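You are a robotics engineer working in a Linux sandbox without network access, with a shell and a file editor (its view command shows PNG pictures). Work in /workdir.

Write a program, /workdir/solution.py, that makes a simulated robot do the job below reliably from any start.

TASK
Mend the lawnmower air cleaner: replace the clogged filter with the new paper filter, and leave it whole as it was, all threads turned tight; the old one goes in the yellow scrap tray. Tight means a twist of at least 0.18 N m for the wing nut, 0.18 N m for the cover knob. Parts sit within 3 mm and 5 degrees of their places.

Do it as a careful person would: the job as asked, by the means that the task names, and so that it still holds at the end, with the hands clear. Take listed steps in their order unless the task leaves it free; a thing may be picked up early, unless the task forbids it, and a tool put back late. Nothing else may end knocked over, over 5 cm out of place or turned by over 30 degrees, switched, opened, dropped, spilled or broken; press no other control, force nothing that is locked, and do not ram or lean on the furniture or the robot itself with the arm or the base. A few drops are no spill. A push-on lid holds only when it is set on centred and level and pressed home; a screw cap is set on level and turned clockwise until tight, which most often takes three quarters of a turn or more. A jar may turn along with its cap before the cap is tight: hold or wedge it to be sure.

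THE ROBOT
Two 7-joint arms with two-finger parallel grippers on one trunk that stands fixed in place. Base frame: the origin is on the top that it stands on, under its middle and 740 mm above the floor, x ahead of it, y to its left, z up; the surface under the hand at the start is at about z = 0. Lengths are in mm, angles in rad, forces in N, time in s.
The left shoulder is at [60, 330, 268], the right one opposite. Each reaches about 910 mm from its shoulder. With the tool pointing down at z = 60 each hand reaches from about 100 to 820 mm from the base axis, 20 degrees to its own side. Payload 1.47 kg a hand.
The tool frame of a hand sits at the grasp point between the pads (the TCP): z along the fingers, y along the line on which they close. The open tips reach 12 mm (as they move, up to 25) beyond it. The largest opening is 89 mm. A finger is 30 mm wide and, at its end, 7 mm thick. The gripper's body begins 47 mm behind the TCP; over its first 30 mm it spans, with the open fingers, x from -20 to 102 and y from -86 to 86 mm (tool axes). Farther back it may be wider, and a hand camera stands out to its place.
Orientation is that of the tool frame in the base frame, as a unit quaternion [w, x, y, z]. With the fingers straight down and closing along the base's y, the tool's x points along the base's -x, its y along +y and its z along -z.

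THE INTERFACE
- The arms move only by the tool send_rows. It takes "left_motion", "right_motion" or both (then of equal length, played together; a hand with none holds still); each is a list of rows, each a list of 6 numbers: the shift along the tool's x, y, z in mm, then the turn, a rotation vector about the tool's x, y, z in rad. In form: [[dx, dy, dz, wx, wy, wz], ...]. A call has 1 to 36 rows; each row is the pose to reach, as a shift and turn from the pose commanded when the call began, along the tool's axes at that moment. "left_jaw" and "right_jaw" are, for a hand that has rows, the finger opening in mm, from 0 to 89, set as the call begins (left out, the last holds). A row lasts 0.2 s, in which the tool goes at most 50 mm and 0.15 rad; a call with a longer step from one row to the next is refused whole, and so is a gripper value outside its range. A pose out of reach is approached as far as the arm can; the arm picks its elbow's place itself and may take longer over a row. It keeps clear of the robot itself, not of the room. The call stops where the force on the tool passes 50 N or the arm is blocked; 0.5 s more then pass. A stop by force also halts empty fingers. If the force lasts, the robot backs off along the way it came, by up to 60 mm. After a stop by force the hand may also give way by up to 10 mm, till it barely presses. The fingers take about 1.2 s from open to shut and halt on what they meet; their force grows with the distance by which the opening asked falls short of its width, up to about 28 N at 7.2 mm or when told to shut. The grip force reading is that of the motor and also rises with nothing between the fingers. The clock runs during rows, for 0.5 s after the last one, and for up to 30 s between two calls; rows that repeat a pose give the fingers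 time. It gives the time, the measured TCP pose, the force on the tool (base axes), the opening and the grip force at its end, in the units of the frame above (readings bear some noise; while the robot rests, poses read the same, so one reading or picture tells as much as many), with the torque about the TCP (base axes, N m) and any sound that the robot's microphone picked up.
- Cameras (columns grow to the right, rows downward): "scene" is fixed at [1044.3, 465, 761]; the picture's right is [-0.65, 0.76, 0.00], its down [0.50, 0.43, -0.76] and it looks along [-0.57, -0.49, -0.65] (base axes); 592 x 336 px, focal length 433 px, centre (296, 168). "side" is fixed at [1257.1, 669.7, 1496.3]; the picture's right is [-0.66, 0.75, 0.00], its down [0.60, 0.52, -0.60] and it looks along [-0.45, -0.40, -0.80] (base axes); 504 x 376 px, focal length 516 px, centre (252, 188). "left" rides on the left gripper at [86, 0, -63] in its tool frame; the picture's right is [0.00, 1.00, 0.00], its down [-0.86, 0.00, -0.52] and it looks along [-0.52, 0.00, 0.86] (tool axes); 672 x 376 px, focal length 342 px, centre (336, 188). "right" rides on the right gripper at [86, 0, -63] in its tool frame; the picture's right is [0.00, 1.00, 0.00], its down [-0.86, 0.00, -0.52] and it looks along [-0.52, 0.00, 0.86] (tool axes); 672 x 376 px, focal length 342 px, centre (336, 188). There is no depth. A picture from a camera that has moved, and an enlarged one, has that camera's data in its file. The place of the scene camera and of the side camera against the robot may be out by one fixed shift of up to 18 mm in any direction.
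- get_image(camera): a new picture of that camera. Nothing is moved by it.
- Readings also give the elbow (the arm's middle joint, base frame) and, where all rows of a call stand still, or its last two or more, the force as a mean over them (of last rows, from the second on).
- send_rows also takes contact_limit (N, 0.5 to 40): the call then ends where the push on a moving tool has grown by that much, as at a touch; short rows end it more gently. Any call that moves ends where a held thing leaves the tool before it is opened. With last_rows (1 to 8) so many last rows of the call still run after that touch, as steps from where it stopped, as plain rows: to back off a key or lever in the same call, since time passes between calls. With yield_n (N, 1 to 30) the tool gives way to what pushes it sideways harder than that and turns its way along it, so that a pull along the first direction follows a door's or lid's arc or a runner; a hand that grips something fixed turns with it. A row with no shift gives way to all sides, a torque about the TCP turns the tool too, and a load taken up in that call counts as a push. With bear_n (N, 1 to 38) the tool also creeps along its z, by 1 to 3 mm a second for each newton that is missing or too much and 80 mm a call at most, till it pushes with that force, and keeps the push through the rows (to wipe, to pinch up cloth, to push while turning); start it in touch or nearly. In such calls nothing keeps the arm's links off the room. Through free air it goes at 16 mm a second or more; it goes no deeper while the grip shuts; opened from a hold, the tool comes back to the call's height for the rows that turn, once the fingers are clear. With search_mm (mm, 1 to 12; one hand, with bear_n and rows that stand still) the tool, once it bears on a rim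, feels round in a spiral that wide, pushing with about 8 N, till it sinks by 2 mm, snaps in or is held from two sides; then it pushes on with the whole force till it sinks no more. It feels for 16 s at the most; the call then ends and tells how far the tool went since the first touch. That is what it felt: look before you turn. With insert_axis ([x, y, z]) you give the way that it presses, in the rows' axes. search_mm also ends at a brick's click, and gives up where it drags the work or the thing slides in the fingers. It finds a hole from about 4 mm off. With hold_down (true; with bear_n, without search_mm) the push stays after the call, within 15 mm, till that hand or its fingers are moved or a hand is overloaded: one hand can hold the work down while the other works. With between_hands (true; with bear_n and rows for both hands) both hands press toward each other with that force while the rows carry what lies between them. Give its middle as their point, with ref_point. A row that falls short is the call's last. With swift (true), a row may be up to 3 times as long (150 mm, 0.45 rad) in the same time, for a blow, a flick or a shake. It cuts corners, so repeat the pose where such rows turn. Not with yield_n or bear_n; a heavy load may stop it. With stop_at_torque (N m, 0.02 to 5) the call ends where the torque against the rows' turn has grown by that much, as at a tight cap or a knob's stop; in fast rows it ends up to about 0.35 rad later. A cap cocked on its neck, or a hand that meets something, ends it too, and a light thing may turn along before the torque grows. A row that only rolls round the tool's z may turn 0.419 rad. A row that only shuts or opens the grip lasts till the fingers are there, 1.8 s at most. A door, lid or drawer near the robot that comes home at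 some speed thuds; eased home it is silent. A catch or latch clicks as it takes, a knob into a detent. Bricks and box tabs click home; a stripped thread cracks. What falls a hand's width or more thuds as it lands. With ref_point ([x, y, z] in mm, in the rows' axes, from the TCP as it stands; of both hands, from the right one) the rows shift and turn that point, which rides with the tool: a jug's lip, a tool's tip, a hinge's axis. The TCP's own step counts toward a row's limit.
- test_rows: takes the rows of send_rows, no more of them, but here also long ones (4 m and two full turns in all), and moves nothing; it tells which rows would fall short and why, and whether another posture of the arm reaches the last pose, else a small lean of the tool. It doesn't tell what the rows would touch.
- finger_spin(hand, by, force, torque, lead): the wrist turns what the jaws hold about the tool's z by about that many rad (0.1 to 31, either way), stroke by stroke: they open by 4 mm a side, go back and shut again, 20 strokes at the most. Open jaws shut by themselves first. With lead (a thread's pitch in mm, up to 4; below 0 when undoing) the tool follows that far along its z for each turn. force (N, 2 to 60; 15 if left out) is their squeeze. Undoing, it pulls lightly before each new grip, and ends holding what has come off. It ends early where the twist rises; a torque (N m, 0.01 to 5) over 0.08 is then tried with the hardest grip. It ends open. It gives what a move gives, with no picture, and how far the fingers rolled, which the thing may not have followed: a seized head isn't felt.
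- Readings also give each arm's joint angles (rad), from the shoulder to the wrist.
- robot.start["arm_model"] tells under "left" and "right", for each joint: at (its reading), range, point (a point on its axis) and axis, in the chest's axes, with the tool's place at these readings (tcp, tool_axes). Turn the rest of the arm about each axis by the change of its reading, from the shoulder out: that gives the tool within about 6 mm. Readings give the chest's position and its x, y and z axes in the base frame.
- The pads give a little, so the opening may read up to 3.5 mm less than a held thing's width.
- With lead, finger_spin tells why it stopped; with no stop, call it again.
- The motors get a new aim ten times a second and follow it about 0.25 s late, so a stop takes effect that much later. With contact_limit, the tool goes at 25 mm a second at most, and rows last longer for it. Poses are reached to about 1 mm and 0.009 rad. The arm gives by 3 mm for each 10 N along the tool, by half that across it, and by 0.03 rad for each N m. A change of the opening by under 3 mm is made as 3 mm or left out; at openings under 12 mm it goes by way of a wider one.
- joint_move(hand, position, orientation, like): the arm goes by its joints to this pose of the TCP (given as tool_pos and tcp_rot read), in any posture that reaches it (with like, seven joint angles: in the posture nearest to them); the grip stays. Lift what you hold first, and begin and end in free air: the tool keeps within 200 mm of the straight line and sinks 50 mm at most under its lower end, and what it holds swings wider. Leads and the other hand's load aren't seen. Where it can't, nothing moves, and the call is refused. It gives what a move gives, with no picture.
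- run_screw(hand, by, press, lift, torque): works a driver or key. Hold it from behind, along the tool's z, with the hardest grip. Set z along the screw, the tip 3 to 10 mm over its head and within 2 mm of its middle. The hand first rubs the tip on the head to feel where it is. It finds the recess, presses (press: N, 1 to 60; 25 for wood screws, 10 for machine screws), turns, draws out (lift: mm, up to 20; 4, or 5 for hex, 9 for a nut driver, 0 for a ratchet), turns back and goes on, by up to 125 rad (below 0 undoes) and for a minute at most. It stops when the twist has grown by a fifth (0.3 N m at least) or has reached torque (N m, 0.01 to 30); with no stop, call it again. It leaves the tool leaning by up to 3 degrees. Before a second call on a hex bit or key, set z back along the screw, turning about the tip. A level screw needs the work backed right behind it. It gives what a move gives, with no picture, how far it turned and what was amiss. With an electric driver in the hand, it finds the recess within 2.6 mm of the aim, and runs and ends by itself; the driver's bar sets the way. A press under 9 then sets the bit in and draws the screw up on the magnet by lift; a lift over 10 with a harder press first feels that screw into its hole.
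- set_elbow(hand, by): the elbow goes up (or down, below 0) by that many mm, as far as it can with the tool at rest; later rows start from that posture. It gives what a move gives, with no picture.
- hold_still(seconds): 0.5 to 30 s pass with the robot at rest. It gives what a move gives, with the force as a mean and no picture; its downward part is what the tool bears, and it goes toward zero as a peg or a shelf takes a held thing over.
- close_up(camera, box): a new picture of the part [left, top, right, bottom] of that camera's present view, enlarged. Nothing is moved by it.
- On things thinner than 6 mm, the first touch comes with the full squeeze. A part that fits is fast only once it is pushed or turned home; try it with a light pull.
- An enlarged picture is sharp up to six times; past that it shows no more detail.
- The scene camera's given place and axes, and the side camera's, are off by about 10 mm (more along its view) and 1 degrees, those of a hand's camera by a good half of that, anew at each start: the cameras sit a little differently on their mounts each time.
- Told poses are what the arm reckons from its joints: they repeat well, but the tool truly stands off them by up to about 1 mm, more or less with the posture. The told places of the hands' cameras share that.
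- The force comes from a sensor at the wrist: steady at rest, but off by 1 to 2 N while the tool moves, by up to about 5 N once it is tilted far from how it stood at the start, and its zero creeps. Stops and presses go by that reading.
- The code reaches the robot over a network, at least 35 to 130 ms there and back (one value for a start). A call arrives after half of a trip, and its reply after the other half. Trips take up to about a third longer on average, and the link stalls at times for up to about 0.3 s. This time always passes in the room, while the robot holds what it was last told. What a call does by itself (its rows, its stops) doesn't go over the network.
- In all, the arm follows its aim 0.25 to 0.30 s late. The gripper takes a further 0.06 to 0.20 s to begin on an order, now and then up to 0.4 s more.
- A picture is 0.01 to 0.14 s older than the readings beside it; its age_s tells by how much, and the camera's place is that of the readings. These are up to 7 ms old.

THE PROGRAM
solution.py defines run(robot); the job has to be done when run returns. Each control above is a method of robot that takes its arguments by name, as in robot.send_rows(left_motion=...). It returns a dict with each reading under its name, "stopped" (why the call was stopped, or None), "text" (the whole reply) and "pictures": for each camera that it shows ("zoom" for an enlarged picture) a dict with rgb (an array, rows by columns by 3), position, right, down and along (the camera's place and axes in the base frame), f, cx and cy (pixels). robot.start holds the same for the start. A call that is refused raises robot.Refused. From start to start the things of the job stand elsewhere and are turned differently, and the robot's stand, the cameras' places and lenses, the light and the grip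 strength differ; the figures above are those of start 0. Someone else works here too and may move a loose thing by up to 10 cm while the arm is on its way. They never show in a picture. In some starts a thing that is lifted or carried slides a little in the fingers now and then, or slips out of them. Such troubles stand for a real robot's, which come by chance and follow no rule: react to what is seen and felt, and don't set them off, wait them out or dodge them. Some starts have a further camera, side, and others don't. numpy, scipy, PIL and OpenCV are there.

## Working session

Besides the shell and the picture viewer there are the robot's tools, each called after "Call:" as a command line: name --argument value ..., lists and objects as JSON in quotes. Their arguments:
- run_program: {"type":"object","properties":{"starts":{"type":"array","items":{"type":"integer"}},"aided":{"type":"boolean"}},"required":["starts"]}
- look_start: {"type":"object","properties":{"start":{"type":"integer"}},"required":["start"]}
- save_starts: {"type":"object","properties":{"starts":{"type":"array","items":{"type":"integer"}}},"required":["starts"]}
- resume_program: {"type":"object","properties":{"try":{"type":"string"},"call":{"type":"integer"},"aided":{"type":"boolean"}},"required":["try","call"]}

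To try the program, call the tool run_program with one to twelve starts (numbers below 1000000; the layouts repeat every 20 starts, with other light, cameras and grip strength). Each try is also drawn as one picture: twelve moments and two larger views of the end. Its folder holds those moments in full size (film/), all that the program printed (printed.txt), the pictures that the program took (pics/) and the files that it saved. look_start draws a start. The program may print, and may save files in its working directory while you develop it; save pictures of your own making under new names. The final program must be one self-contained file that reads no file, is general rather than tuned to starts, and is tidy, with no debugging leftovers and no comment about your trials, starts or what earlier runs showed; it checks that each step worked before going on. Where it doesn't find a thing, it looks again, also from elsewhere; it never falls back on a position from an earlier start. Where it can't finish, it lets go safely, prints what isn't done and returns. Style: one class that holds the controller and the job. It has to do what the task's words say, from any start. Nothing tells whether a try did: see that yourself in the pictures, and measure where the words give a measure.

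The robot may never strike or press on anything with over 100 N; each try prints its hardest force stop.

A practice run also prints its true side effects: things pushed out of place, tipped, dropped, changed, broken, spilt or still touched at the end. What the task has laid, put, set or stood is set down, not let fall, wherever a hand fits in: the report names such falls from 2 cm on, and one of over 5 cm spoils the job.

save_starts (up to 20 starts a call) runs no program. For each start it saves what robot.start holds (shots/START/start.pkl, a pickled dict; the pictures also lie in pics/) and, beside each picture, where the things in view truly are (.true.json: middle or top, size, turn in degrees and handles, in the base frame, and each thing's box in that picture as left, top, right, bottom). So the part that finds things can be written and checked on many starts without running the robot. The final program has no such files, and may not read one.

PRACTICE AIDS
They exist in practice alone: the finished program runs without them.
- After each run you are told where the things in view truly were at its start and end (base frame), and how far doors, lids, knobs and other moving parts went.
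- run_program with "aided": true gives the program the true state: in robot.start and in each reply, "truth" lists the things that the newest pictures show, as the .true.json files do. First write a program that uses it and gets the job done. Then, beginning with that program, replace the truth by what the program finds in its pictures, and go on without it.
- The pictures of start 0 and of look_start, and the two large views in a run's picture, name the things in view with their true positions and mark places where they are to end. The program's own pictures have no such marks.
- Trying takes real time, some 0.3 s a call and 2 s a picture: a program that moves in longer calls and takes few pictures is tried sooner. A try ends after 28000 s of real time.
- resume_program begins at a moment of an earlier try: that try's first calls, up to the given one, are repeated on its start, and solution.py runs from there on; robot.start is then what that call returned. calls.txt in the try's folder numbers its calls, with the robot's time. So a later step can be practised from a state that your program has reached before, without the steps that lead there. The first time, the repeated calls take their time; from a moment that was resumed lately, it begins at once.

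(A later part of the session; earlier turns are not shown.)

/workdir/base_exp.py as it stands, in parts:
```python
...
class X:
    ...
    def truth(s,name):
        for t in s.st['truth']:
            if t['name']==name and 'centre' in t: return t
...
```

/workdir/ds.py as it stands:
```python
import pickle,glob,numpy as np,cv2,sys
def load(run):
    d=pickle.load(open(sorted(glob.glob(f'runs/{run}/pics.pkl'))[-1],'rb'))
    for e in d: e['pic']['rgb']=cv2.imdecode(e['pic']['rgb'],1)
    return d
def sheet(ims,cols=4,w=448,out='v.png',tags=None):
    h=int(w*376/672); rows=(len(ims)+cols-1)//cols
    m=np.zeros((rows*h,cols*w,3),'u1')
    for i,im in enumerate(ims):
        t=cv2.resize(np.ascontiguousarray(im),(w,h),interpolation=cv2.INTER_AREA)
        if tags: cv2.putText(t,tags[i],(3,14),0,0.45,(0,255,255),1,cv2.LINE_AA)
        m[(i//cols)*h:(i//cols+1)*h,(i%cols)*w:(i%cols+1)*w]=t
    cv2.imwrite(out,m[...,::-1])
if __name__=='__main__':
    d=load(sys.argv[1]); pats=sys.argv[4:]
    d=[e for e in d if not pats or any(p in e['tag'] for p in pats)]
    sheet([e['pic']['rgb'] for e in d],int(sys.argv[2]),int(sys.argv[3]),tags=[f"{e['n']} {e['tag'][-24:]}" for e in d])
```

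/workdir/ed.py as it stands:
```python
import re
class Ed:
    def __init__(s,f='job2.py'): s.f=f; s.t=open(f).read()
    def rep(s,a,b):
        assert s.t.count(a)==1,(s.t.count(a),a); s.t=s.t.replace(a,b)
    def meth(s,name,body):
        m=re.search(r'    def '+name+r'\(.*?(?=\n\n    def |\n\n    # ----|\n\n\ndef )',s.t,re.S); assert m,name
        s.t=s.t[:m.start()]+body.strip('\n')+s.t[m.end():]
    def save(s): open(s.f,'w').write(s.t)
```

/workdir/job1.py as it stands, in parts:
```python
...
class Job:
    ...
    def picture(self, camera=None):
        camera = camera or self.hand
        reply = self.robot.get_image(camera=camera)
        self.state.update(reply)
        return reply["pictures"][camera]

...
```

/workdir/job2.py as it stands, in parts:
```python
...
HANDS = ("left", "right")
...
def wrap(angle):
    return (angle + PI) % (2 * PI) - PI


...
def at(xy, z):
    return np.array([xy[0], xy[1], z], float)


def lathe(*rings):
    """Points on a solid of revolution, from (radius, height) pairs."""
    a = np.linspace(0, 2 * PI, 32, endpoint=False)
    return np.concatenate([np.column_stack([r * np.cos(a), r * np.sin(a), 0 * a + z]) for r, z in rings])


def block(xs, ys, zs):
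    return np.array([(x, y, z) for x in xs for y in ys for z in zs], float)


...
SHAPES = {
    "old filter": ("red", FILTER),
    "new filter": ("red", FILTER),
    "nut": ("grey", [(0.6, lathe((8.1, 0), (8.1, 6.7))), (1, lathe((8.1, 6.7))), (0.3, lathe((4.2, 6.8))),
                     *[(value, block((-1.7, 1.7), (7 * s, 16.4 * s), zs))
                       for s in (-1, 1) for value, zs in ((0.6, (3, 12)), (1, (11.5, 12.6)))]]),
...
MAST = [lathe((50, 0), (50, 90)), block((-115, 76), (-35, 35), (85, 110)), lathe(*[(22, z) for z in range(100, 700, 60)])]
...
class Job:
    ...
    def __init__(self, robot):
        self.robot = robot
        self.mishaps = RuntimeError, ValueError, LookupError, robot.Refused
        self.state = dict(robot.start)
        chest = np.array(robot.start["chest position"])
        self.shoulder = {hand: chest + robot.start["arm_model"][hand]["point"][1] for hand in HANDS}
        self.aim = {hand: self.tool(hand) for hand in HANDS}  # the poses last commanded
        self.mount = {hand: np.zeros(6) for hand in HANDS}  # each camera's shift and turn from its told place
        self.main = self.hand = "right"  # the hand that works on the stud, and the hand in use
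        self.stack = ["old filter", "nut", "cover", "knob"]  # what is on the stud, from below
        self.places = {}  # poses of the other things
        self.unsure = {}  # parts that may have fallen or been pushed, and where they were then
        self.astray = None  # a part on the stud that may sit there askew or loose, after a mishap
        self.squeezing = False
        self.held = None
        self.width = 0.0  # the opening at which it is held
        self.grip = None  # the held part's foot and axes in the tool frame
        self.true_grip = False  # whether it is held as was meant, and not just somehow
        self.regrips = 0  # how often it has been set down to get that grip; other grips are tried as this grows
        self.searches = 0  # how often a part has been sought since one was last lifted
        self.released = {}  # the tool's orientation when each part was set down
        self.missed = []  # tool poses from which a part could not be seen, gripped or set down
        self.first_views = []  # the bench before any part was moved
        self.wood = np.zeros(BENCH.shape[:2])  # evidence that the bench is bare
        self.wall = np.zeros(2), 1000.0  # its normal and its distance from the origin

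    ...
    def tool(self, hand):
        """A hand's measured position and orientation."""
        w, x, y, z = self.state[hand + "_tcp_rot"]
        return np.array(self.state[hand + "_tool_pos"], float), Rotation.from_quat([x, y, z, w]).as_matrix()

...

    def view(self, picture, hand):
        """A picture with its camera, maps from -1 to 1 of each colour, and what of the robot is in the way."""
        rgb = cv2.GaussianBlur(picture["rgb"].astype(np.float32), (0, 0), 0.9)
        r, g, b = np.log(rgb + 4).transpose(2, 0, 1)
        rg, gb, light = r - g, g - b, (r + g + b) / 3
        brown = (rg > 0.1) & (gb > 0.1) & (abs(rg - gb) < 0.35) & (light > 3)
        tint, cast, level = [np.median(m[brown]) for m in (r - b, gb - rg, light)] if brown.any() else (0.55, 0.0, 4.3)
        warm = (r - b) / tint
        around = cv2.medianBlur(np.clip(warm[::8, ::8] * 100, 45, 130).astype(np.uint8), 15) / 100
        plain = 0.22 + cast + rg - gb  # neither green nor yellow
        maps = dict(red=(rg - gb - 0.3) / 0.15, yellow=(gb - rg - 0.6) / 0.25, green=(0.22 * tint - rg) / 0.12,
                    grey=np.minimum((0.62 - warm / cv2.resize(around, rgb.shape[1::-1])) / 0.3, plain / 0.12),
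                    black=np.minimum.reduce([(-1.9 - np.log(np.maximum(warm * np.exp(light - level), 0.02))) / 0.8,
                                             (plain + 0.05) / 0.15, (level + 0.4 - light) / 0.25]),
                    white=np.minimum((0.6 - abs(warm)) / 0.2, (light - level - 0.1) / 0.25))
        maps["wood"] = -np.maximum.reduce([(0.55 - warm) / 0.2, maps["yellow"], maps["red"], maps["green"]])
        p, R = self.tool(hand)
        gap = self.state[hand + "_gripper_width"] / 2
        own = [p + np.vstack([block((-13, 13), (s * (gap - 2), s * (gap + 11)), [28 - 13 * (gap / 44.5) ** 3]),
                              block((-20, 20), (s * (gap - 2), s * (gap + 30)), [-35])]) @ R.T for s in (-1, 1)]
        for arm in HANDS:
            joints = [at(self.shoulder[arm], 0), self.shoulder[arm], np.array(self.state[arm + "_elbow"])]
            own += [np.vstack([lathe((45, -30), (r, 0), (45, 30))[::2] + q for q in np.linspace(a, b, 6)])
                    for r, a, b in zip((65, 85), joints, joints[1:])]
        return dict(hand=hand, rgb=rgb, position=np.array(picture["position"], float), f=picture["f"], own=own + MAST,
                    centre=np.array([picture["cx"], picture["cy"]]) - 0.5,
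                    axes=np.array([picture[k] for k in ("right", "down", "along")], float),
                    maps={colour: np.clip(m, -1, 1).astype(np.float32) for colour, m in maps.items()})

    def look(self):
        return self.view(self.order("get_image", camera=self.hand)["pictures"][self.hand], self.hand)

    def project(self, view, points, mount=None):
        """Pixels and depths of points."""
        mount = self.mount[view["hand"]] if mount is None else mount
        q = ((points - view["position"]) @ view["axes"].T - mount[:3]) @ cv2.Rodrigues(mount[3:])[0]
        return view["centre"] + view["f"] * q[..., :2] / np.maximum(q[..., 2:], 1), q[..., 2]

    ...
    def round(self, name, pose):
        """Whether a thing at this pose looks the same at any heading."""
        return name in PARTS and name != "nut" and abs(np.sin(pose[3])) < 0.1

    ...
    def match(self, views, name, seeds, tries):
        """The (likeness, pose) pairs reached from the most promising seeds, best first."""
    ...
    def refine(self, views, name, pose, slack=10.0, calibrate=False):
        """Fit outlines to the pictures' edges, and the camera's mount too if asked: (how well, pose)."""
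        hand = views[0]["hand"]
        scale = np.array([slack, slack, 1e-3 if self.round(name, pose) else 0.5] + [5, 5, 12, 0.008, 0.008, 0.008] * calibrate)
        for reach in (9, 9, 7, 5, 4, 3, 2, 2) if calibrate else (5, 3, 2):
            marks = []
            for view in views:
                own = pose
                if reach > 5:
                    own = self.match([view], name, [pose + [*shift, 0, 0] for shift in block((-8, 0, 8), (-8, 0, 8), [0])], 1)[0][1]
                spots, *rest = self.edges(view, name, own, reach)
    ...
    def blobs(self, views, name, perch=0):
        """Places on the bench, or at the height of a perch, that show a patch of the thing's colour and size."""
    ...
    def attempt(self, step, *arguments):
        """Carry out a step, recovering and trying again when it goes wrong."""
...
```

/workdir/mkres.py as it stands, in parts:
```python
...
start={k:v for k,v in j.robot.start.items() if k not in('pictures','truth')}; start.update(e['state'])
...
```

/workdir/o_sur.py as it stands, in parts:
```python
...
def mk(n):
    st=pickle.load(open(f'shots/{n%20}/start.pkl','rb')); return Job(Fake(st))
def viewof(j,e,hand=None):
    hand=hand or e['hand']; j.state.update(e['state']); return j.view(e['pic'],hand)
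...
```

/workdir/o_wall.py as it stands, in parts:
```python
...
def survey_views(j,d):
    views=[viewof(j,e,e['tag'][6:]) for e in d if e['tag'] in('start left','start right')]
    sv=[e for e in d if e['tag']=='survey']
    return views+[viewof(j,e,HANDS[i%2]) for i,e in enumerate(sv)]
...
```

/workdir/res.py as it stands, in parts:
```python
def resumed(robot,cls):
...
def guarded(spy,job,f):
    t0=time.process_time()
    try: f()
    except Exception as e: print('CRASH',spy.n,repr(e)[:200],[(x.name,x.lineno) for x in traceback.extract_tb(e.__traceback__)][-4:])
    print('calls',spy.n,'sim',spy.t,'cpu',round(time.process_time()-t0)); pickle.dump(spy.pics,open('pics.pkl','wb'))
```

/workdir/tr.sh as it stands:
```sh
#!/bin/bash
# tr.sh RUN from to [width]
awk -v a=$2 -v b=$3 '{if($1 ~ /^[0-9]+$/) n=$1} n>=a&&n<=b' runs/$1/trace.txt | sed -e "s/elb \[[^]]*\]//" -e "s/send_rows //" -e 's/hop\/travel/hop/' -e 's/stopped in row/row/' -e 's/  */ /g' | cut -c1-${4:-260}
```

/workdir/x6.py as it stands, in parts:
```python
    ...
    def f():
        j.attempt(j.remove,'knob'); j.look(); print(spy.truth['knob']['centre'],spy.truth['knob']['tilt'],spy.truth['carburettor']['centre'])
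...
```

View /workdir/v.png

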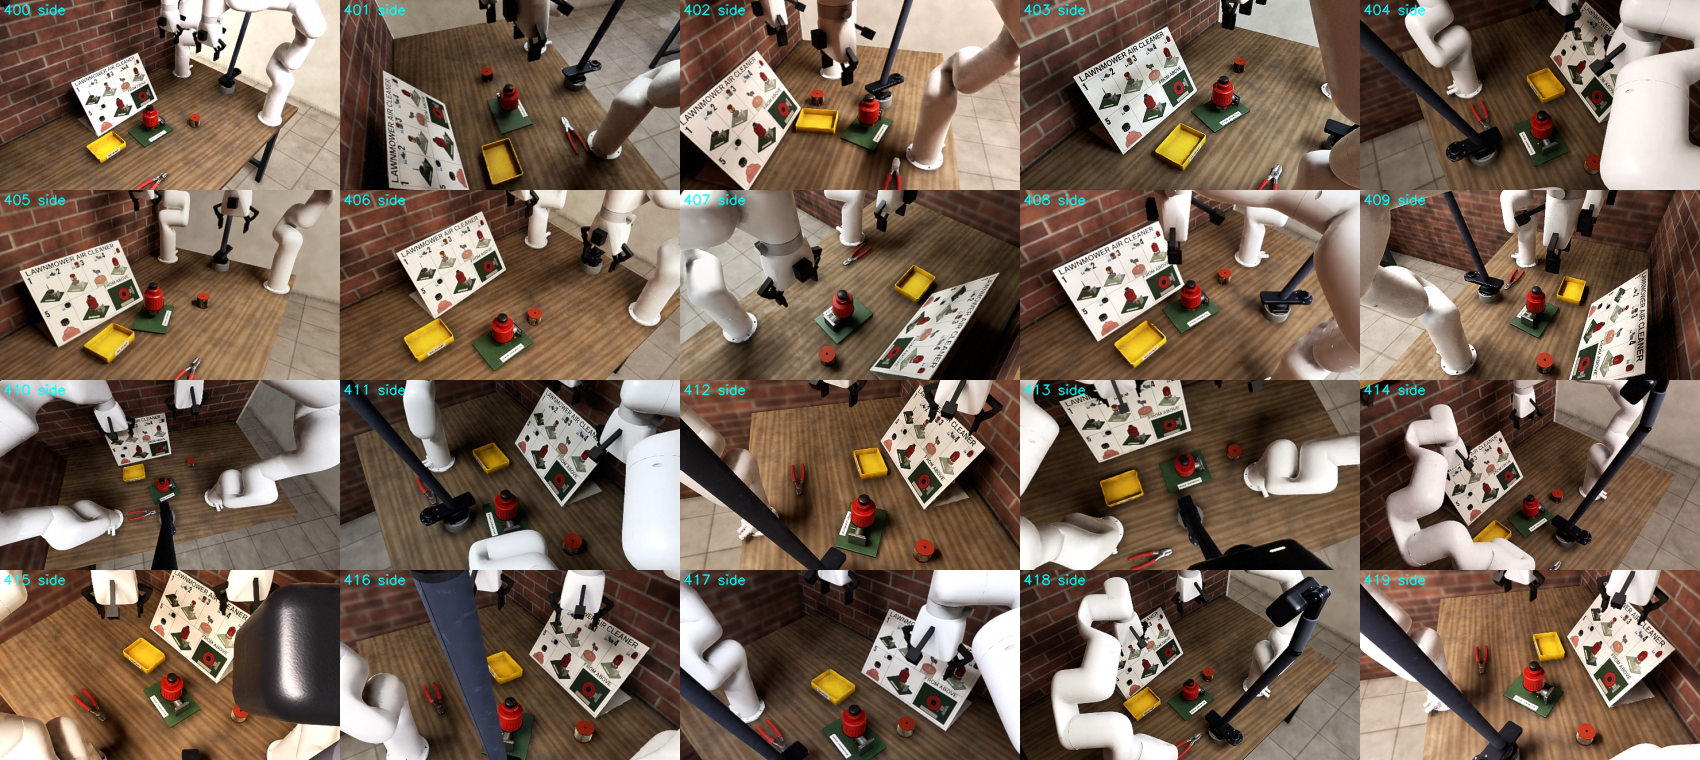

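```bash
cd /workdir && cat > p39.py <<'E'
from ed import Ed
e=Ed()
e.rep('''        self.mount = {hand: np.zeros(6) for hand in HANDS}  # each camera's shift and turn from its told place
''','''        self.mount = {camera: np.zeros(6) for camera in robot.start["pictures"]}  # shift and turn from its told place
''')
e.rep('''    def view(self, picture, hand):
''','''    def view(self, picture, camera):
''')
a=e.t.index('        p, R = self.tool(hand)\n        gap = self.state[hand + "_gripper_width"] / 2\n')
b=e.t.index('                    centre=np.array([picture["cx"]')
e.t=e.t[:a]+'''        own = list(MAST)
        for hand in HANDS:
            (p, R), gap = self.tool(hand), self.state[hand + "_gripper_width"] / 2
            own += [p + np.vstack([block((-13, 13), (s * (gap - 2), s * (gap + 11)), [28 - 13 * (gap / 44.5) ** 3]),
                                   block((-20, 20), (s * (gap - 2), s * (gap + 30)), [-35])]) @ R.T for s in (-1, 1)]
            joints = [at(self.shoulder[hand], 0), self.shoulder[hand], np.array(self.state[hand + "_elbow"])]
            joints += [p - 290 * R[:, 2], p - 70 * R[:, 2]] * (camera not in HANDS)
            own += [np.vstack([lathe((45, -30), (r, 0), (45, 30))[::2] + q for q in np.linspace(a, b, 6)])
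                    for r, a, b in zip((65, 85, 100, 60), joints, joints[1:])]
        return dict(camera=camera, rgb=rgb, position=np.array(picture["position"], float), f=picture["f"], own=own,
'''+e.t[b:]
e.t=e.t.replace('view["hand"]','view["camera"]').replace('views[0]["hand"]','views[0]["camera"]')
e.save()
E
python p39.py; grep -n '"camera"' job2.py | cut -c1-150; cat > t_lf2.py <<'E'
from o_wall import *
import multiprocessing as mp,os
def geom(top,floor):
    face=np.vstack([block(np.linspace(-210,210,9),[(96+top)*s-96],[265*s]) for s in np.linspace(0,1,7)])
    J.SHAPES['leaflet']=('white',[(1,face)]+([(floor,block(np.linspace(-210,210,9),(-96,0,96),[0])+(0,0,0))] if floor else []))
VAR={'A':(45,0,()),'B':(58,0,()),'C':(58,0,('scene',)),'D':(58,0,('scene','side'))}
def one(r):
    d=ds.load(r); j=mk(int(r.split('start')[1])); j.mount={k:np.zeros(6) for k in('left','right','scene','side')}
    t=[e['truth']['leaflet'] for e in d if 'leaflet' in e['truth']]
    if not t: return r,None
    t=t[0]; fixed={e['tag'][6:]:viewof(j,e,e['tag'][6:]) for e in d if e['tag'] in('start scene','start side')}
    views=survey_views(j,d)[:4]; out={}
    if len(views)<4: return r,None
    for k,(top,floor,cams) in VAR.items():
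        geom(top,floor); j.places={}
        masked=[j.masked(v,'leaflet') for v in views+[fixed[c] for c in cams if c in fixed]]
        seeds=[s for spot in j.blobs(masked,'leaflet')[:6] for s in j.seeds('leaflet',spot)[0]]
        ms=j.match(masked,'leaflet',seeds,20)
        err=lambda p:(np.linalg.norm(p[:2]-t['centre'][:2]),abs(np.degrees(wrap(p[2]-np.radians(t['yaw'])))))
        wrong=[m[0] for m in ms if err(m[1])[0]>90 or err(m[1])[1]>20]
        out[k]=(ms[0][0],max(wrong,default=0),*err(ms[0][1]),len(ms)-len(wrong))
    return r,out
if __name__=='__main__':
    runs=[r[5:] for r in sorted(glob.glob('runs/060_*')+glob.glob('runs/06[457]_*'))]
    with mp.Pool(2) as P: res=[x for x in P.map(one,runs,1) if x[1]]
    for k in VAR:
        a=np.array([o[k] for r,o in res]); print(k,'score',np.percentile(a[:,0],[0,10,50]).round(2),'wrong',np.percentile(a[:,1],[50,100]).round(2),'margin',np.percentile(a[:,0]-a[:,1],[0,10]).round(2),'d',np.percentile(a[:,2],[50,90,100]).round(),'ang',np.percentile(a[:,3],[50,100]).round(1),'hits',np.percentile(a[:,4],[0,10,50]))
    for r,o in res:
        if int(r[9:])%20 in(1,5,6): print(r,{k:np.round(v,2).tolist() for k,v in o.items()})
E
OMP_NUM_THREADS=1 OPENBLAS_NUM_THREADS=1 timeout 570 python t_lf2.py
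```

```text
551:        mount = self.mount[view["camera"]] if mount is None else mount
582:        if self.held and view["camera"] == self.hand:
699:        hand = views[0]["camera"]
1038:        self.refine([self.masked(view, "carburettor") for view in views if view["camera"] == other],
A score [0.46 0.81 1.28] wrong [0.5  0.71] margin [0.1  0.39] d [ 5. 11. 38.] ang [0.7 3.2] hits [2. 5. 8.]
B score [0.49 0.81 1.28] wrong [0.49 0.69] margin [0.14 0.4 ] d [ 7. 12. 28.] ang [0.6 2.9] hits [2. 5. 8.]
C score [1.   1.24 1.66] wrong [0.62 0.92] margin [0.43 0.62] d [ 6. 18. 39.] ang [0.6 3.2] hits [ 5.  7. 10.]
D score [1.23 1.68 2.13] wrong [0.78 1.1 ] margin [0.54 0.94] d [ 7. 13. 25.] ang [0.6 1.8] hits [ 7.   8.8 11. ]
060_start325 {'A': [0.82, 0.42, 7.08, 0.49, 4.0], 'B': [0.87, 0.37, 7.2, 0.32, 4.0], 'C': [1.3, 0.56, 12.82, 2.42, 7.0], 'D': [1.69, 0.77, 9.19, 1.5, 7.0]}
064_start401 {'A': [0.83, 0.45, 14.39, 0.53, 12.0], 'B': [0.83, 0.47, 14.37, 0.66, 9.0], 'C': [1.16, 0.53, 8.54, 3.16, 9.0], 'D': [1.86, 0.67, 9.4, 0.77, 13.0]}
064_start405 {'A': [0.81, 0.33, 7.34, 0.65, 4.0], 'B': [0.8, 0.31, 4.89, 1.27, 5.0], 'C': [1.46, 0.5, 6.29, 1.17, 6.0], 'D': [1.84, 0.66, 0.79, 1.34, 7.0]}
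064_start406 {'A': [0.68, 0.41, 8.53, 1.86, 5.0], 'B': [0.68, 0.4, 6.82, 0.26, 5.0], 'C': [1.38, 0.58, 4.77, 1.16, 12.0], 'D': [1.67, 0.71, 4.33, 0.51, 13.0]}
067_start501 {'A': [0.72, 0.42, 4.78, 2.06, 5.0], 'B': [0.74, 0.37, 3.14, 1.86, 6.0], 'C': [1.03, 0.52, 39.04, 0.02, 9.0], 'D': [1.58, 0.79, 8.22, 0.48, 11.0]}
067_start505 {'A': [0.46, 0.37, 38.07, 2.56, 2.0], 'B': [0.49, 0.34, 27.78, 1.87, 2.0], 'C': [1.0, 0.58, 23.26, 0.2, 5.0], 'D': [1.23, 0.69, 24.63, 0.28, 8.0]}
```

```bash
cd /workdir && sed -i "s|^VAR=.*|VAR={'E':(58,0.5,('scene',)),'F':(58,0.5,('scene','side')),'G':(52,0.5,('scene',)),'H':(52,0.5,('scene','side'))}|; s|if int(r\[9:\])%20 in(1,5,6)|if int(r[9:]) in(501,505)|" t_lf2.py && OMP_NUM_THREADS=1 OPENBLAS_NUM_THREADS=1 timeout 570 python t_lf2.py; grep -H "use/stow/hop/travel\|NOTE wall" runs/06[457]*/trace.txt | sed 's/.*start\([0-9]*\).trace.txt:/\1 /' | cut -c1-135 | awk '{ if ($2=="NOTE") w=$0; else print $1,$5,$7,$8,$9,$10,$11}' | tr '\n' ';'; grep "NOTE wall" runs/067_start502/trace.txt
```

```text
E score [0.95 1.16 1.6 ] wrong [0.61 0.99] margin [0.48 0.6 ] d [ 7. 13. 38.] ang [0.5 3.1] hits [ 5.  9. 12.]
F score [1.23 1.54 1.96] wrong [0.68 1.17] margin [0.63 0.92] d [ 7. 12. 25.] ang [0.5 2.3] hits [ 8. 10. 13.]
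G score [0.97 1.17 1.6 ] wrong [0.62 0.99] margin [0.32 0.63] d [ 6. 12. 36.] ang [0.6 3.7] hits [ 6.  9. 12.]
H score [1.2  1.55 1.97] wrong [0.73 0.94] margin [0.57 0.93] d [ 6. 10. 27.] ang [0.7 2.7] hits [ 8.   9.4 13. ]
067_start501 {'E': [0.95, 0.47, 38.39, 0.76, 13.0], 'F': [1.5, 0.62, 7.17, 0.58, 11.0], 'G': [0.97, 0.65, 36.11, 0.94, 12.0], 'H': [1.52, 0.56, 7.67, 0.46, 12.0]}
067_start505 {'E': [1.02, 0.51, 21.72, 0.16, 5.0], 'F': [1.23, 0.6, 24.7, 0.17, 9.0], 'G': [0.98, 0.52, 25.31, 0.26, 6.0], 'H': [1.2, 0.63, 26.78, 0.38, 9.0]}
400 l [388.5 667.1 400.8] lean 0.0;401 r [ 388.2 -667.5 399.8] lean;402 r [ 373.5 -197.4 399.8] lean;403 l [386.3 667.8 400.4] lean 0.01;404 r [ 387. -667. 400.9] lean;405 l [387.1 667.1 400.4] lean 0.0;406 r [ 520.7 -236.7 399.5] lean;406 l [387. 668. 398.2] lean 0.0;406 r [ 746.6 -149.2 400.3] lean;406 r [ 520.2 -236.4 399.5] lean;407 r [ 387.4 -667.8 400. ];408 r [ 373.1 -197.4 400.7] lean;409 r [ 387. -668.5 400.2] lean;410 r [ 387.7 -667.3 400.1] lean;411 l [387.1 667.4 401.3] lean 0.0;412 l [387.6 667.5 399.5] lean 0.0;413 r [ 387.2 -667.3 400.2] lean;414 r [ 387.6 -667.7 400. ];415 l [387.2 668. 401.5] lean 0.0;416 l [388.2 667.1 400.1] lean 0.0;417 r [ 388.1 -666.6 400.3] lean;418 r [ 387.4 -667.1 400.2] lean;419 r [ 374.3 -197.4 400.5] lean;501 r [ 387.2 -667.4 400.3] lean;502 r [ 373.9 -196.4 400.2] lean;505 l [386.6 667.4 399.4] lean 0.0;   NOTE wall (array([ 0.7037799 , -0.71041808]), np.float64(570.7659944166843))
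   NOTE wall (array([ 0.7028211 , -0.71136664]), np.float64(574.0160792104557))
```

```bash
cd /workdir && cat > p40.py <<'E'
from ed import Ed
e=Ed()
e.rep('[141 * s - 96]','[154 * s - 96]')
e.rep('''        views = [self.view(self.robot.start["pictures"][hand], hand) for hand in HANDS]
''','''        views = [self.view(picture, camera) for camera, picture in self.first_pictures()]
''') if 0 else None
e.save()
E
python p40.py; python - <<'E'
import glob,json,cv2,numpy as np,ds
fs=[f for f in sorted(glob.glob('runs/066_start501/pics/*_left.png')+glob.glob('runs/066_start501/pics/*_right.png')) if int(f.split('/')[-1][:3])>150]
print([f.split('/')[-1][:5] for f in fs])
ims=[cv2.imread(f)[...,::-1] for f in fs]
ds.sheet([(255*(i/255.)**.75).astype('u1') for i in ims[:24]],4,440,tags=[f.split('/')[-1][:-4] for f in fs])
E
sed -n 148,260p runs/066_start501/calls.txt | awk '{printf "%s %s %s; ",$1,$2,substr($4,1,4)}'; cat mkres.py; cat res.py | head -30; cat x6.py
```

```text
['154_l', '157_l', '159_l', '160_l', '163_l', '166_l', '170_l', '183_l', '186_l', '189_l', '203_l', '206_l', '209_l', '219_l', '221_l', '224_l', '225_l', '228_l', '231_l', '234_l', '237_l', '241_l', '244_l', '247_l', '250_l', '253_l', '257_l', '260_l', '263_l', '266_l', '270_l', '273_l', '276_l', '281_r', '285_r', '288_r', '291_r', '294_r', '298_r', '303_l', '306_l', '312_r', '315_r', '318_r', '321_r', '326_r', '331_l', '333_l', '334_l', '337_l', '340_l', '343_l', '346_l', '356_l', '359_l', '362_l']
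148 363.4 send; 149 363.5 get_; 150 363.7 test; 151 368.5 send; 152 368.6 get_; 153 368.7 test; 154 376.8 send; 155 376.9 get_; 156 381.0 test; 157 387.2 send; 158 388.1 send; 159 391.7 send; 160 393.5 send; 161 394.4 send; 162 397.4 send; 163 399.0 send; 164 399.2 test; 165 399.3 test; 166 401.9 send; 167 402.0 get_; 168 402.1 test; 169 406.9 send; 170 407.0 get_; 171 407.2 test; 172 415.0 send; 173 415.1 get_; 174 418.4 test; 175 424.2 send; 176 425.0 send; 177 428.7 send; 178 430.3 send; 179 431.4 send; 180 434.4 send; 181 435.8 send; 182 435.9 get_; 183 443.7 send; 184 443.8 get_; 185 447.3 send; 186 447.4 get_; 187 448.1 get_; 188 449.5 test; 189 452.3 send; 190 452.4 get_; 191 452.6 test; 192 454.4 send; 193 454.5 get_; 194 455.9 test; 195 457.7 send; 196 457.8 get_; 197 459.8 test; 198 466.8 send; 199 466.9 get_; 200 467.1 test; 201 472.7 send; 202 472.8 get_; 203 472.9 test; 204 476.3 send; 205 476.4 get_; 206 481.6 test; 207 484.8 send; 208 484.9 get_; 209 485.0 test; 210 490.6 send; 211 490.7 get_; 212 490.8 test; 213 497.3 send; 214 497.4 get_; 215 505.4 test; 216 512.9 send; 217 513.0 get_; 218 514.2 test; 219 516.9 send; 220 516.9 get_; 221 518.2 test; 222 523.8 send; 223 523.9 get_; 224 524.1 test; 225 528.9 send; 226 529.0 get_; 227 529.1 test; 228 534.0 send; 229 534.0 get_; 230 534.2 test; 231 540.8 send; 232 540.9 get_; 233 543.9 test; 234 549.4 send; 235 549.5 get_; 236 554.1 send; 237 555.0 set_; 238 555.1 test; 239 559.7 send; 240 559.8 get_; 241 562.1 test; 242 564.1 send; 243 564.2 get_; 244 567.6 test; 245 571.8 send; 246 571.9 get_; 247 572.0 test; 248 577.0 send; 249 577.1 get_; 250 577.2 test; 251 584.9 send; 252 585.0 get_; 253 595.2 test; 254 599.1 send; 255 599.1 get_; 256 605.0 send; 257 605.9 set_; 258 606.0 test; 259 613.3 send; 260 613.4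 get_; # mkres.py RUN N : dump the job's state at picture call N to res.pkl (for resume experiments)
from o_ex import *
run,n=sys.argv[1],int(sys.argv[2]); d,j=prep(run); e=[e for e in d if e['n']==n][-1]; back(j,e)
fv=[dict(v,rgb=v['rgb'].astype('u1'),maps={k:m for k,m in v['maps'].items() if k in('red','grey','black','wood')}) for v in j.first_views]
S={k:getattr(j,k) for k in ('mount','main','hand','stack','places','unsure','held','grip','aim','wall')}
S.update(first_views=fv,wood=sum(j.from_above(v,v['maps']['wood'],0,BENCH) for v in fv))
start={k:v for k,v in j.robot.start.items() if k not in('pictures','truth')}; start.update(e['state'])
pickle.dump((start,S,e['truth']),open('res.pkl','wb')); print(e['tag'],j.unsure,{k:np.round(p,1) for k,p in j.places.items()})

def resumed(robot,cls):
    start,S,truth=pickle.load(open('/workdir/res.pkl','rb'))
    class R:
        Refused=robot.Refused
        def __getattr__(s,k): return getattr(robot,k)
    r=R(); r.start={**start,**robot.start,'pictures':{}}
    spy=Spy(r); spy.truth.update(truth); job=cls(spy); spy.job=job
    for k,v in S.items(): setattr(job,k,v)
    return spy,job
def guarded(spy,job,f):
    t0=time.process_time()
    try: f()
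    except Exception as e: print('CRASH',spy.n,repr(e)[:200],[(x.name,x.lineno) for x in traceback.extract_tb(e.__traceback__)][-4:])
    print('calls',spy.n,'sim',spy.t,'cpu',round(time.process_time()-t0)); pickle.dump(spy.pics,open('pics.pkl','wb'))

def run(robot):
    spy,j=resumed(robot,Dropper); j.left=0
    def f():
        j.attempt(j.remove,'knob'); j.look(); print(spy.truth['knob']['centre'],spy.truth['knob']['tilt'],spy.truth['carburettor']['centre'])
    guarded(spy,j,f)
```

View /workdir/v.png

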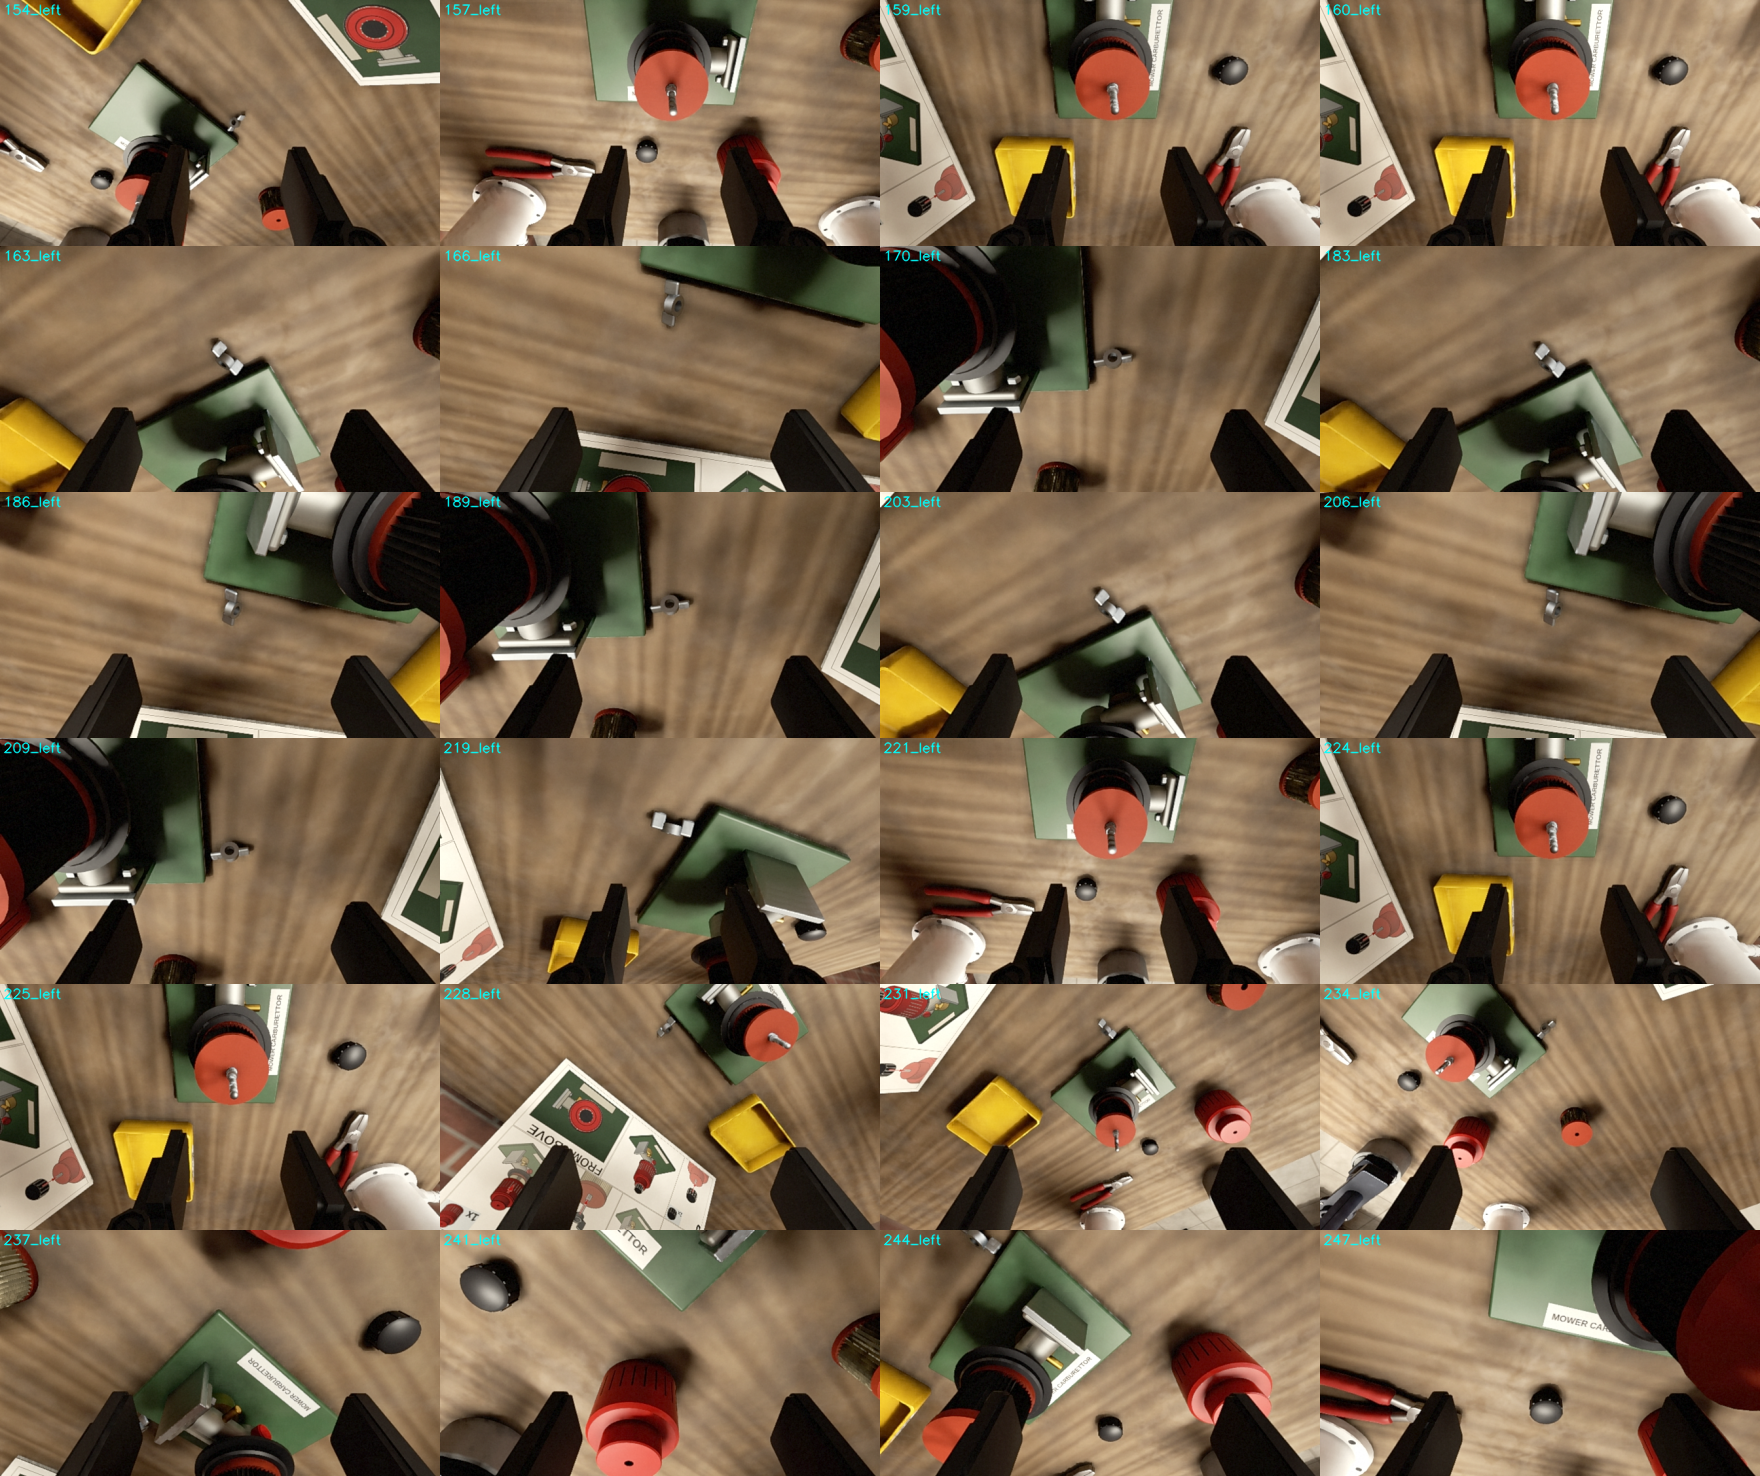

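```bash
cd /workdir && sed -n 132,149p runs/066_start501/calls.txt | tr '\n' ';'; echo; grep "set_down/locate/look\|NOTE knob 0\|NOTE cover 0" runs/067_start501/trace.txt | head -6 | cut -c1-120; N=$(grep "remove/set_down/locate/look" runs/067_start501/trace.txt | sed -n 3p | cut -d' ' -f1); python mkres.py 067_start501 $N; cat > x7.py <<'E'

def run(robot):
    spy,j=resumed(robot,Watched)
    j.places.pop('nut',None); j.aim={h:j.tool(h) for h in HANDS}; j.unsure={'nut':j.aim[j.hand][0]}
    def f():
        j.attempt(j.remove,'nut'); j.look(); print(spy.truth['nut']['centre'],spy.truth['nut']['tilt'])
    guarded(spy,j,f)
E
cat job2.py dbg2.py res.py x7.py > solution.py
```

```text
132 326.2 s test_rows;133 330.6 s send_rows;134 330.7 s get_image;135 330.8 s test_rows;136 338.7 s send_rows;137 338.8 s get_image;138 342.6 s test_rows;139 348.8 s send_rows;140 349.7 s send_rows;141 353.4 s send_rows;142 355.0 s send_rows;143 355.9 s send_rows;144 358.9 s send_rows;145 360.6 s send_rows;146 360.7 s test_rows;147 360.8 s test_rows;148 363.4 s send_rows;149 363.5 s get_image;
55 get_image remove/set_down/locate/look taken
   NOTE knob 0.40 0.33 d[-0.2 -0.4] h150/93.0 tip0.0 z0 | 0.40 0.33 d[-0.3 -0.3] h150/93.0 tip0.0 z0
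69 get_image remove/set_down/locate/look taken
   NOTE cover 0.76 0.32 d[0.9 0.2] h-105/-105.0 tip0.0 z0 | 0.76 0.32 d[0.9 0.2] h-105/-105.0 tip0.0 z0
121 get_image remove/set_down/locate/look taken
137 get_image scrap/set_down/locate/look taken
remove/set_down/locate/look {} {'leaflet': array([699.9, 136.8,  -1.5,   0. ,   0. ]), 'carburettor': array([357.2,  60. ,   4.7,   0. ,   0. ]), 'tray': array([461.2, 267.9,   1.6,   0. ,   0. ]), 'new filter': array([ 387.6, -177.7,    0. ,    0. ,    0. ]), 'knob': array([200.7,  78.7,   2.6,   0. ,   0. ]), 'cover': array([200.9, -69.8,  -1.8,   0. ,   0. ]), 'nut': array([510. ,  80. ,   2.4,   0. ,   0. ])}
```

```bash
cd /workdir && sed -n 116,131p runs/066_start501/calls.txt | tr '\n' ';'
```

```text
116 298.5 s send_rows;117 299.9 s send_rows;118 303.0 s send_rows;119 303.8 s send_rows;120 308.4 s hold_still;121 311.4 s send_rows;122 312.8 s send_rows;123 312.9 s get_image;124 317.0 s send_rows;125 317.1 s get_image;126 320.6 s send_rows;127 320.7 s get_image;128 321.4 s get_image;129 322.8 s test_rows;130 326.0 s send_rows;131 326.1 s get_image;
```

Call:
resume_program --try "066_start501" --call 122 --aided true

```text
start 501: the program ran to its end; ended at 1628 s after 556 calls; force stops 0; side effects: none; picture: runs/068_start501/film.png
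truly, at the start (base frame, mm): mower carburettor middle [357.0, 60.0, 84.0], turned -88.0 degrees; paper filter middle [386.0, -177.0, 26.0], turned -145.0 degrees; air filter cover middle [357.0, 60.0, 113.0], turned -88.0 degrees; cover knob middle [357.0, 60.0, 163.0], turned -88.0 degrees; yellow scrap tray top [458.0, 270.0, 4.0], turned -90.0 degrees; yellow scrap tray middle [458.0, 270.0, 18.0], turned -90.0 degrees; pliers middle [148.0, 250.0, 8.0], turned -92.0 degrees
truly, at the end (base frame, mm): mower carburettor middle [357.0, 60.0, 84.0], turned -88.0 degrees; paper filter middle [386.0, -177.0, 26.0], turned -145.0 degrees; air filter cover middle [200.0, -71.0, 41.0], turned -105.0 degrees; wing nut middle [453.0, -6.0, 6.0], turned -162.0 degrees; cover knob middle [201.0, 80.0, 10.0], turned 94.0 degrees; clogged filter middle [357.0, 60.0, 104.0], turned -88.0 degrees; yellow scrap tray top [458.0, 270.0, 4.0], turned -90.0 degrees; pliers middle [148.0, 250.0, 8.0], turned -92.0 degrees; yellow scrap tray middle [458.0, 270.0, 18.0], turned -90.0 degrees; leaflet middle [698.0, 137.0, 133.0], turned -87.0 degrees
  at call 20 remove/fetch/pick/shut Trouble: the grip missed the nut.
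  at call 37 remove/fetch/pick/shut Trouble: the grip missed the nut.
  at call 54 remove/fetch/pick/shut Trouble: the grip missed the nut.
  at call 55 recover/recover Trouble: the None slipped out of the fingers.
  at call 262 remove/fetch/examine Trouble: the nut is nowhere to be seen.
  at call 283 remove/fetch/pick Trouble: the fingers touched something on the way to the nut.
  at call 301 remove/fetch/pick/shut Trouble: the grip missed the nut.
  at call 321 remove/fetch/pick/shut Trouble: the grip missed the nut.
  at call 322 recover/recover Trouble: the None slipped out of the fingers.
  at call 556 remove/fetch/examine Trouble: the nut is nowhere to be seen.
CRASH 556 RuntimeError('the nut is nowhere to be seen') [('guarded', 1562), ('f', 1570), ('attempt', 1538), ('attempt', 1451)]
calls 556 sim 1628.1 cpu 321
```

```bash
cd /workdir && ./tr.sh 068_start501 15 22 300; ./tr.sh 068_start501 32 39 300;  ./tr.sh 068_start501 49 57 300; python - <<'E'
import ds
d=ds.load('068_start501')
print([(e['n'],e['truth']['nut']['centre'],e['truth']['nut']['tilt'],e['truth']['nut']['yaw'],e['truth']['nut']['size']) for e in d if e['n'] in (16,33,50,58)])
E
```

```text
15 get_image fetch/examine/look_around/look taken
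 NOTE nut 0.39 0.18 d[-0.6 2.1] h104/-170.0 tip0.0 z0 | 0.36 0.28 d[ 0.4 -0.7] h280/-170.0 tip2.3 z0 | 0.30 0.17 d[ 0.1 -0.4] h105/-170.0 tip-1.6 z0 | 0.29 0.16 d[-7.3 0.1] h95/-170.0 tip1.6 z0 | 0.28 0.18 d[-0.2 0.7] h96/-170.0 tip1.6 z0 | 0.24 0.13 d[7.1 2.1] h282/-170.0 tip1.6 z0 | 0.28 0.15 d[-7
16 test_rows fetch/pick/first_in_reach/reaches every row is in reach
17 350.8 l fetch/pick/hop [455.8 -29.6 67.8] lean 0.55 q [-0.3 1.5 -0.4] F [-1.2, 0.6, 0.2] Tz -0.07 w 53.6 None 
18 351.6 l remove/fetch/pick/travel [455.5 -29.8 67.9] lean 0.55 q [-0.3 1.5 -0.4] F [-1.2, 0.5, 0.0] Tz -0.07 w 53.6 None 
19 355.2 l remove/fetch/pick/slide [453.3 -11.4 38.7] lean 0.55 q [-0.4 1.4 -0.4] F [-1.5, 0.9, 1.2] Tz -0.08 w 53.6 None row 15 (left hand): the force on the tool changed by as much as was asked; the commanded pose now lies on the row's line, as far along as t 
20 356.9 l fetch/pick/shut/jaws [452.7 -12.3 38.4] lean 0.55 q [-0.4 1.4 -0.4] F [-1.2, 0.6, 0.4] Tz -0.07 w 0.0 None 
TROUBLE the grip missed the nut
21 360.0 l guarded/recover/recover [458.7 -43.1 90.1] lean 0.55 q [-0.3 1.6 -0.4] F [-1.3, 0.6, 0.0] Tz -0.07 w 0.0 None 
22 361.6 l guarded/recover/recover/jaws [458.8 -43. 90.1] lean 0.55 q [-0.3 1.6 -0.4] F [-1.4, 0.6, -0.1] Tz -0.08 w 45.9 None 
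32 get_image fetch/examine/look_around/look taken
 NOTE nut 0.40 0.18 d[-0.6 0.7] h100/-170.0 tip0.0 z0 | 0.37 0.26 d[ 0.3 -1.1] h279/-170.0 tip2.3 z0 | 0.37 0.26 d[ 0.3 -1.1] h279/-170.0 tip2.3 z0 | 0.37 0.26 d[ 0.7 -1.3] h280/-170.0 tip2.3 z0 | 0.31 0.13 d[-13.6 -1.2] h92/-170.0 tip0.0 z0 | 0.31 0.14 d[-0. -0.8] h279/-170.0 tip1.6 z0 | 0.30 0.16 
33 test_rows fetch/pick/first_in_reach/reaches every row is in reach
34 388.8 l fetch/pick/hop [455.1 -30.2 68.2] lean 0.55 q [-0.5 1.5 -0.4] F [-1.5, 0.5, 0.3] Tz -0.09 w 53.9 None 
35 389.6 l remove/fetch/pick/travel [455.6 -30.1 67.8] lean 0.55 q [-0.5 1.5 -0.4] F [-1.4, 0.4, 0.1] Tz -0.08 w 53.9 None 
36 393.0 l remove/fetch/pick/slide [452.8 -11.9 38.7] lean 0.55 q [-0.5 1.4 -0.3] F [-1.8, 0.5, 1.0] Tz -0.11 w 53.9 None row 14 (left hand): the force on the tool changed by as much as was asked; the commanded pose now lies on the row's line, as far along as t 
37 394.6 l fetch/pick/shut/jaws [452.7 -12.6 38.2] lean 0.55 q [-0.5 1.4 -0.3] F [-1.3, 0.5, 0.1] Tz -0.07 w 0.0 None 
TROUBLE the grip missed the nut
38 397.6 l guarded/recover/recover [457.7 -43.7 89.8] lean 0.55 q [-0.4 1.6 -0.4] F [-1.4, 0.3, 0.2] Tz -0.08 w 0.0 None 
39 399.2 l guarded/recover/recover/jaws [457.9 -43.3 89.7] lean 0.55 q [-0.4 1.6 -0.4] F [-1.5, 0.4, 0.2] Tz -0.09 w 45.9 None 
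49 get_image fetch/examine/look_around/look taken
 NOTE nut 0.38 0.19 d[-0.3 1.9] h104/-170.0 tip0.0 z0 | 0.35 0.27 d[ 0.2 -0.9] h279/-170.0 tip2.3 z0 | 0.35 0.27 d[ 0.2 -0.9] h279/-170.0 tip2.3 z0 | 0.29 0.14 d[-0.2 -1. ] h277/-170.0 tip1.6 z0 | 0.29 0.15 d[-1.6 0.1] h122/-170.0 tip2.3 z0 | 0.29 0.18 d[-0.8 3.2] h99/-170.0 tip3.1 z0 | 0.28 0.16 d[
50 test_rows fetch/pick/first_in_reach/reaches every row is in reach
51 424.8 l fetch/pick/hop [455. -12. 71.8] lean 0.3 q [-0.4 1.2 -0.2] F [-0.6, 0.6, 0.0] Tz 0.01 w 52.1 None 
52 425.6 l remove/fetch/pick/travel [455.5 -12.2 71.1] lean 0.3 q [-0.4 1.2 -0.2] F [-0.6, 0.5, -0.2] Tz 0.0 w 52.1 None 
53 429.1 l remove/fetch/pick/slide [451.7 -2. 37.9] lean 0.3 q [-0.4 1.1 -0.2] F [-0.9, 1.2, 1.0] Tz -0.01 w 52.1 None row 15 (left hand): the force on the tool changed by as much as was asked; the commanded pose now lies on the row's line, as far along as t 
54 430.9 l fetch/pick/shut/jaws [452.4 -4.1 41. ] lean 0.3 q [-0.4 1.1 -0.2] F [-0.5, -0.1, 5.2] Tz 0.0 w 0.0 None 
TROUBLE the grip missed the nut
55 432.0 l guarded/recover/recover [453. -6.5 52.7] lean 0.3 q [-0.4 1.2 -0.2] F [-0.7, 0.6, -0.2] Tz 0.0 w 0.0 None row 2 (left hand): the held thing left the tool; the commanded pose is now the measured one 
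TROUBLE the None slipped out of the fingers
56 435.0 l guarded/recover/recover [460.3 -22.7 109.7] lean 0.3 q [-0.3 1.3 -0.2] F [-0.9, 0.8, -0.1] Tz 0.0 w 0.0 None 
57 436.7 l guarded/recover/recover/jaws [460.2 -22.3 109.5] lean 0.3 q [-0.3 1.3 -0.2] F [-0.7, 0.6, -0.1] Tz 0.0 w 45.9 None 
[(58, [450.0, -4.0, 6.0], 131, -176.0, [34.0, 16.0, 14.0])]
```

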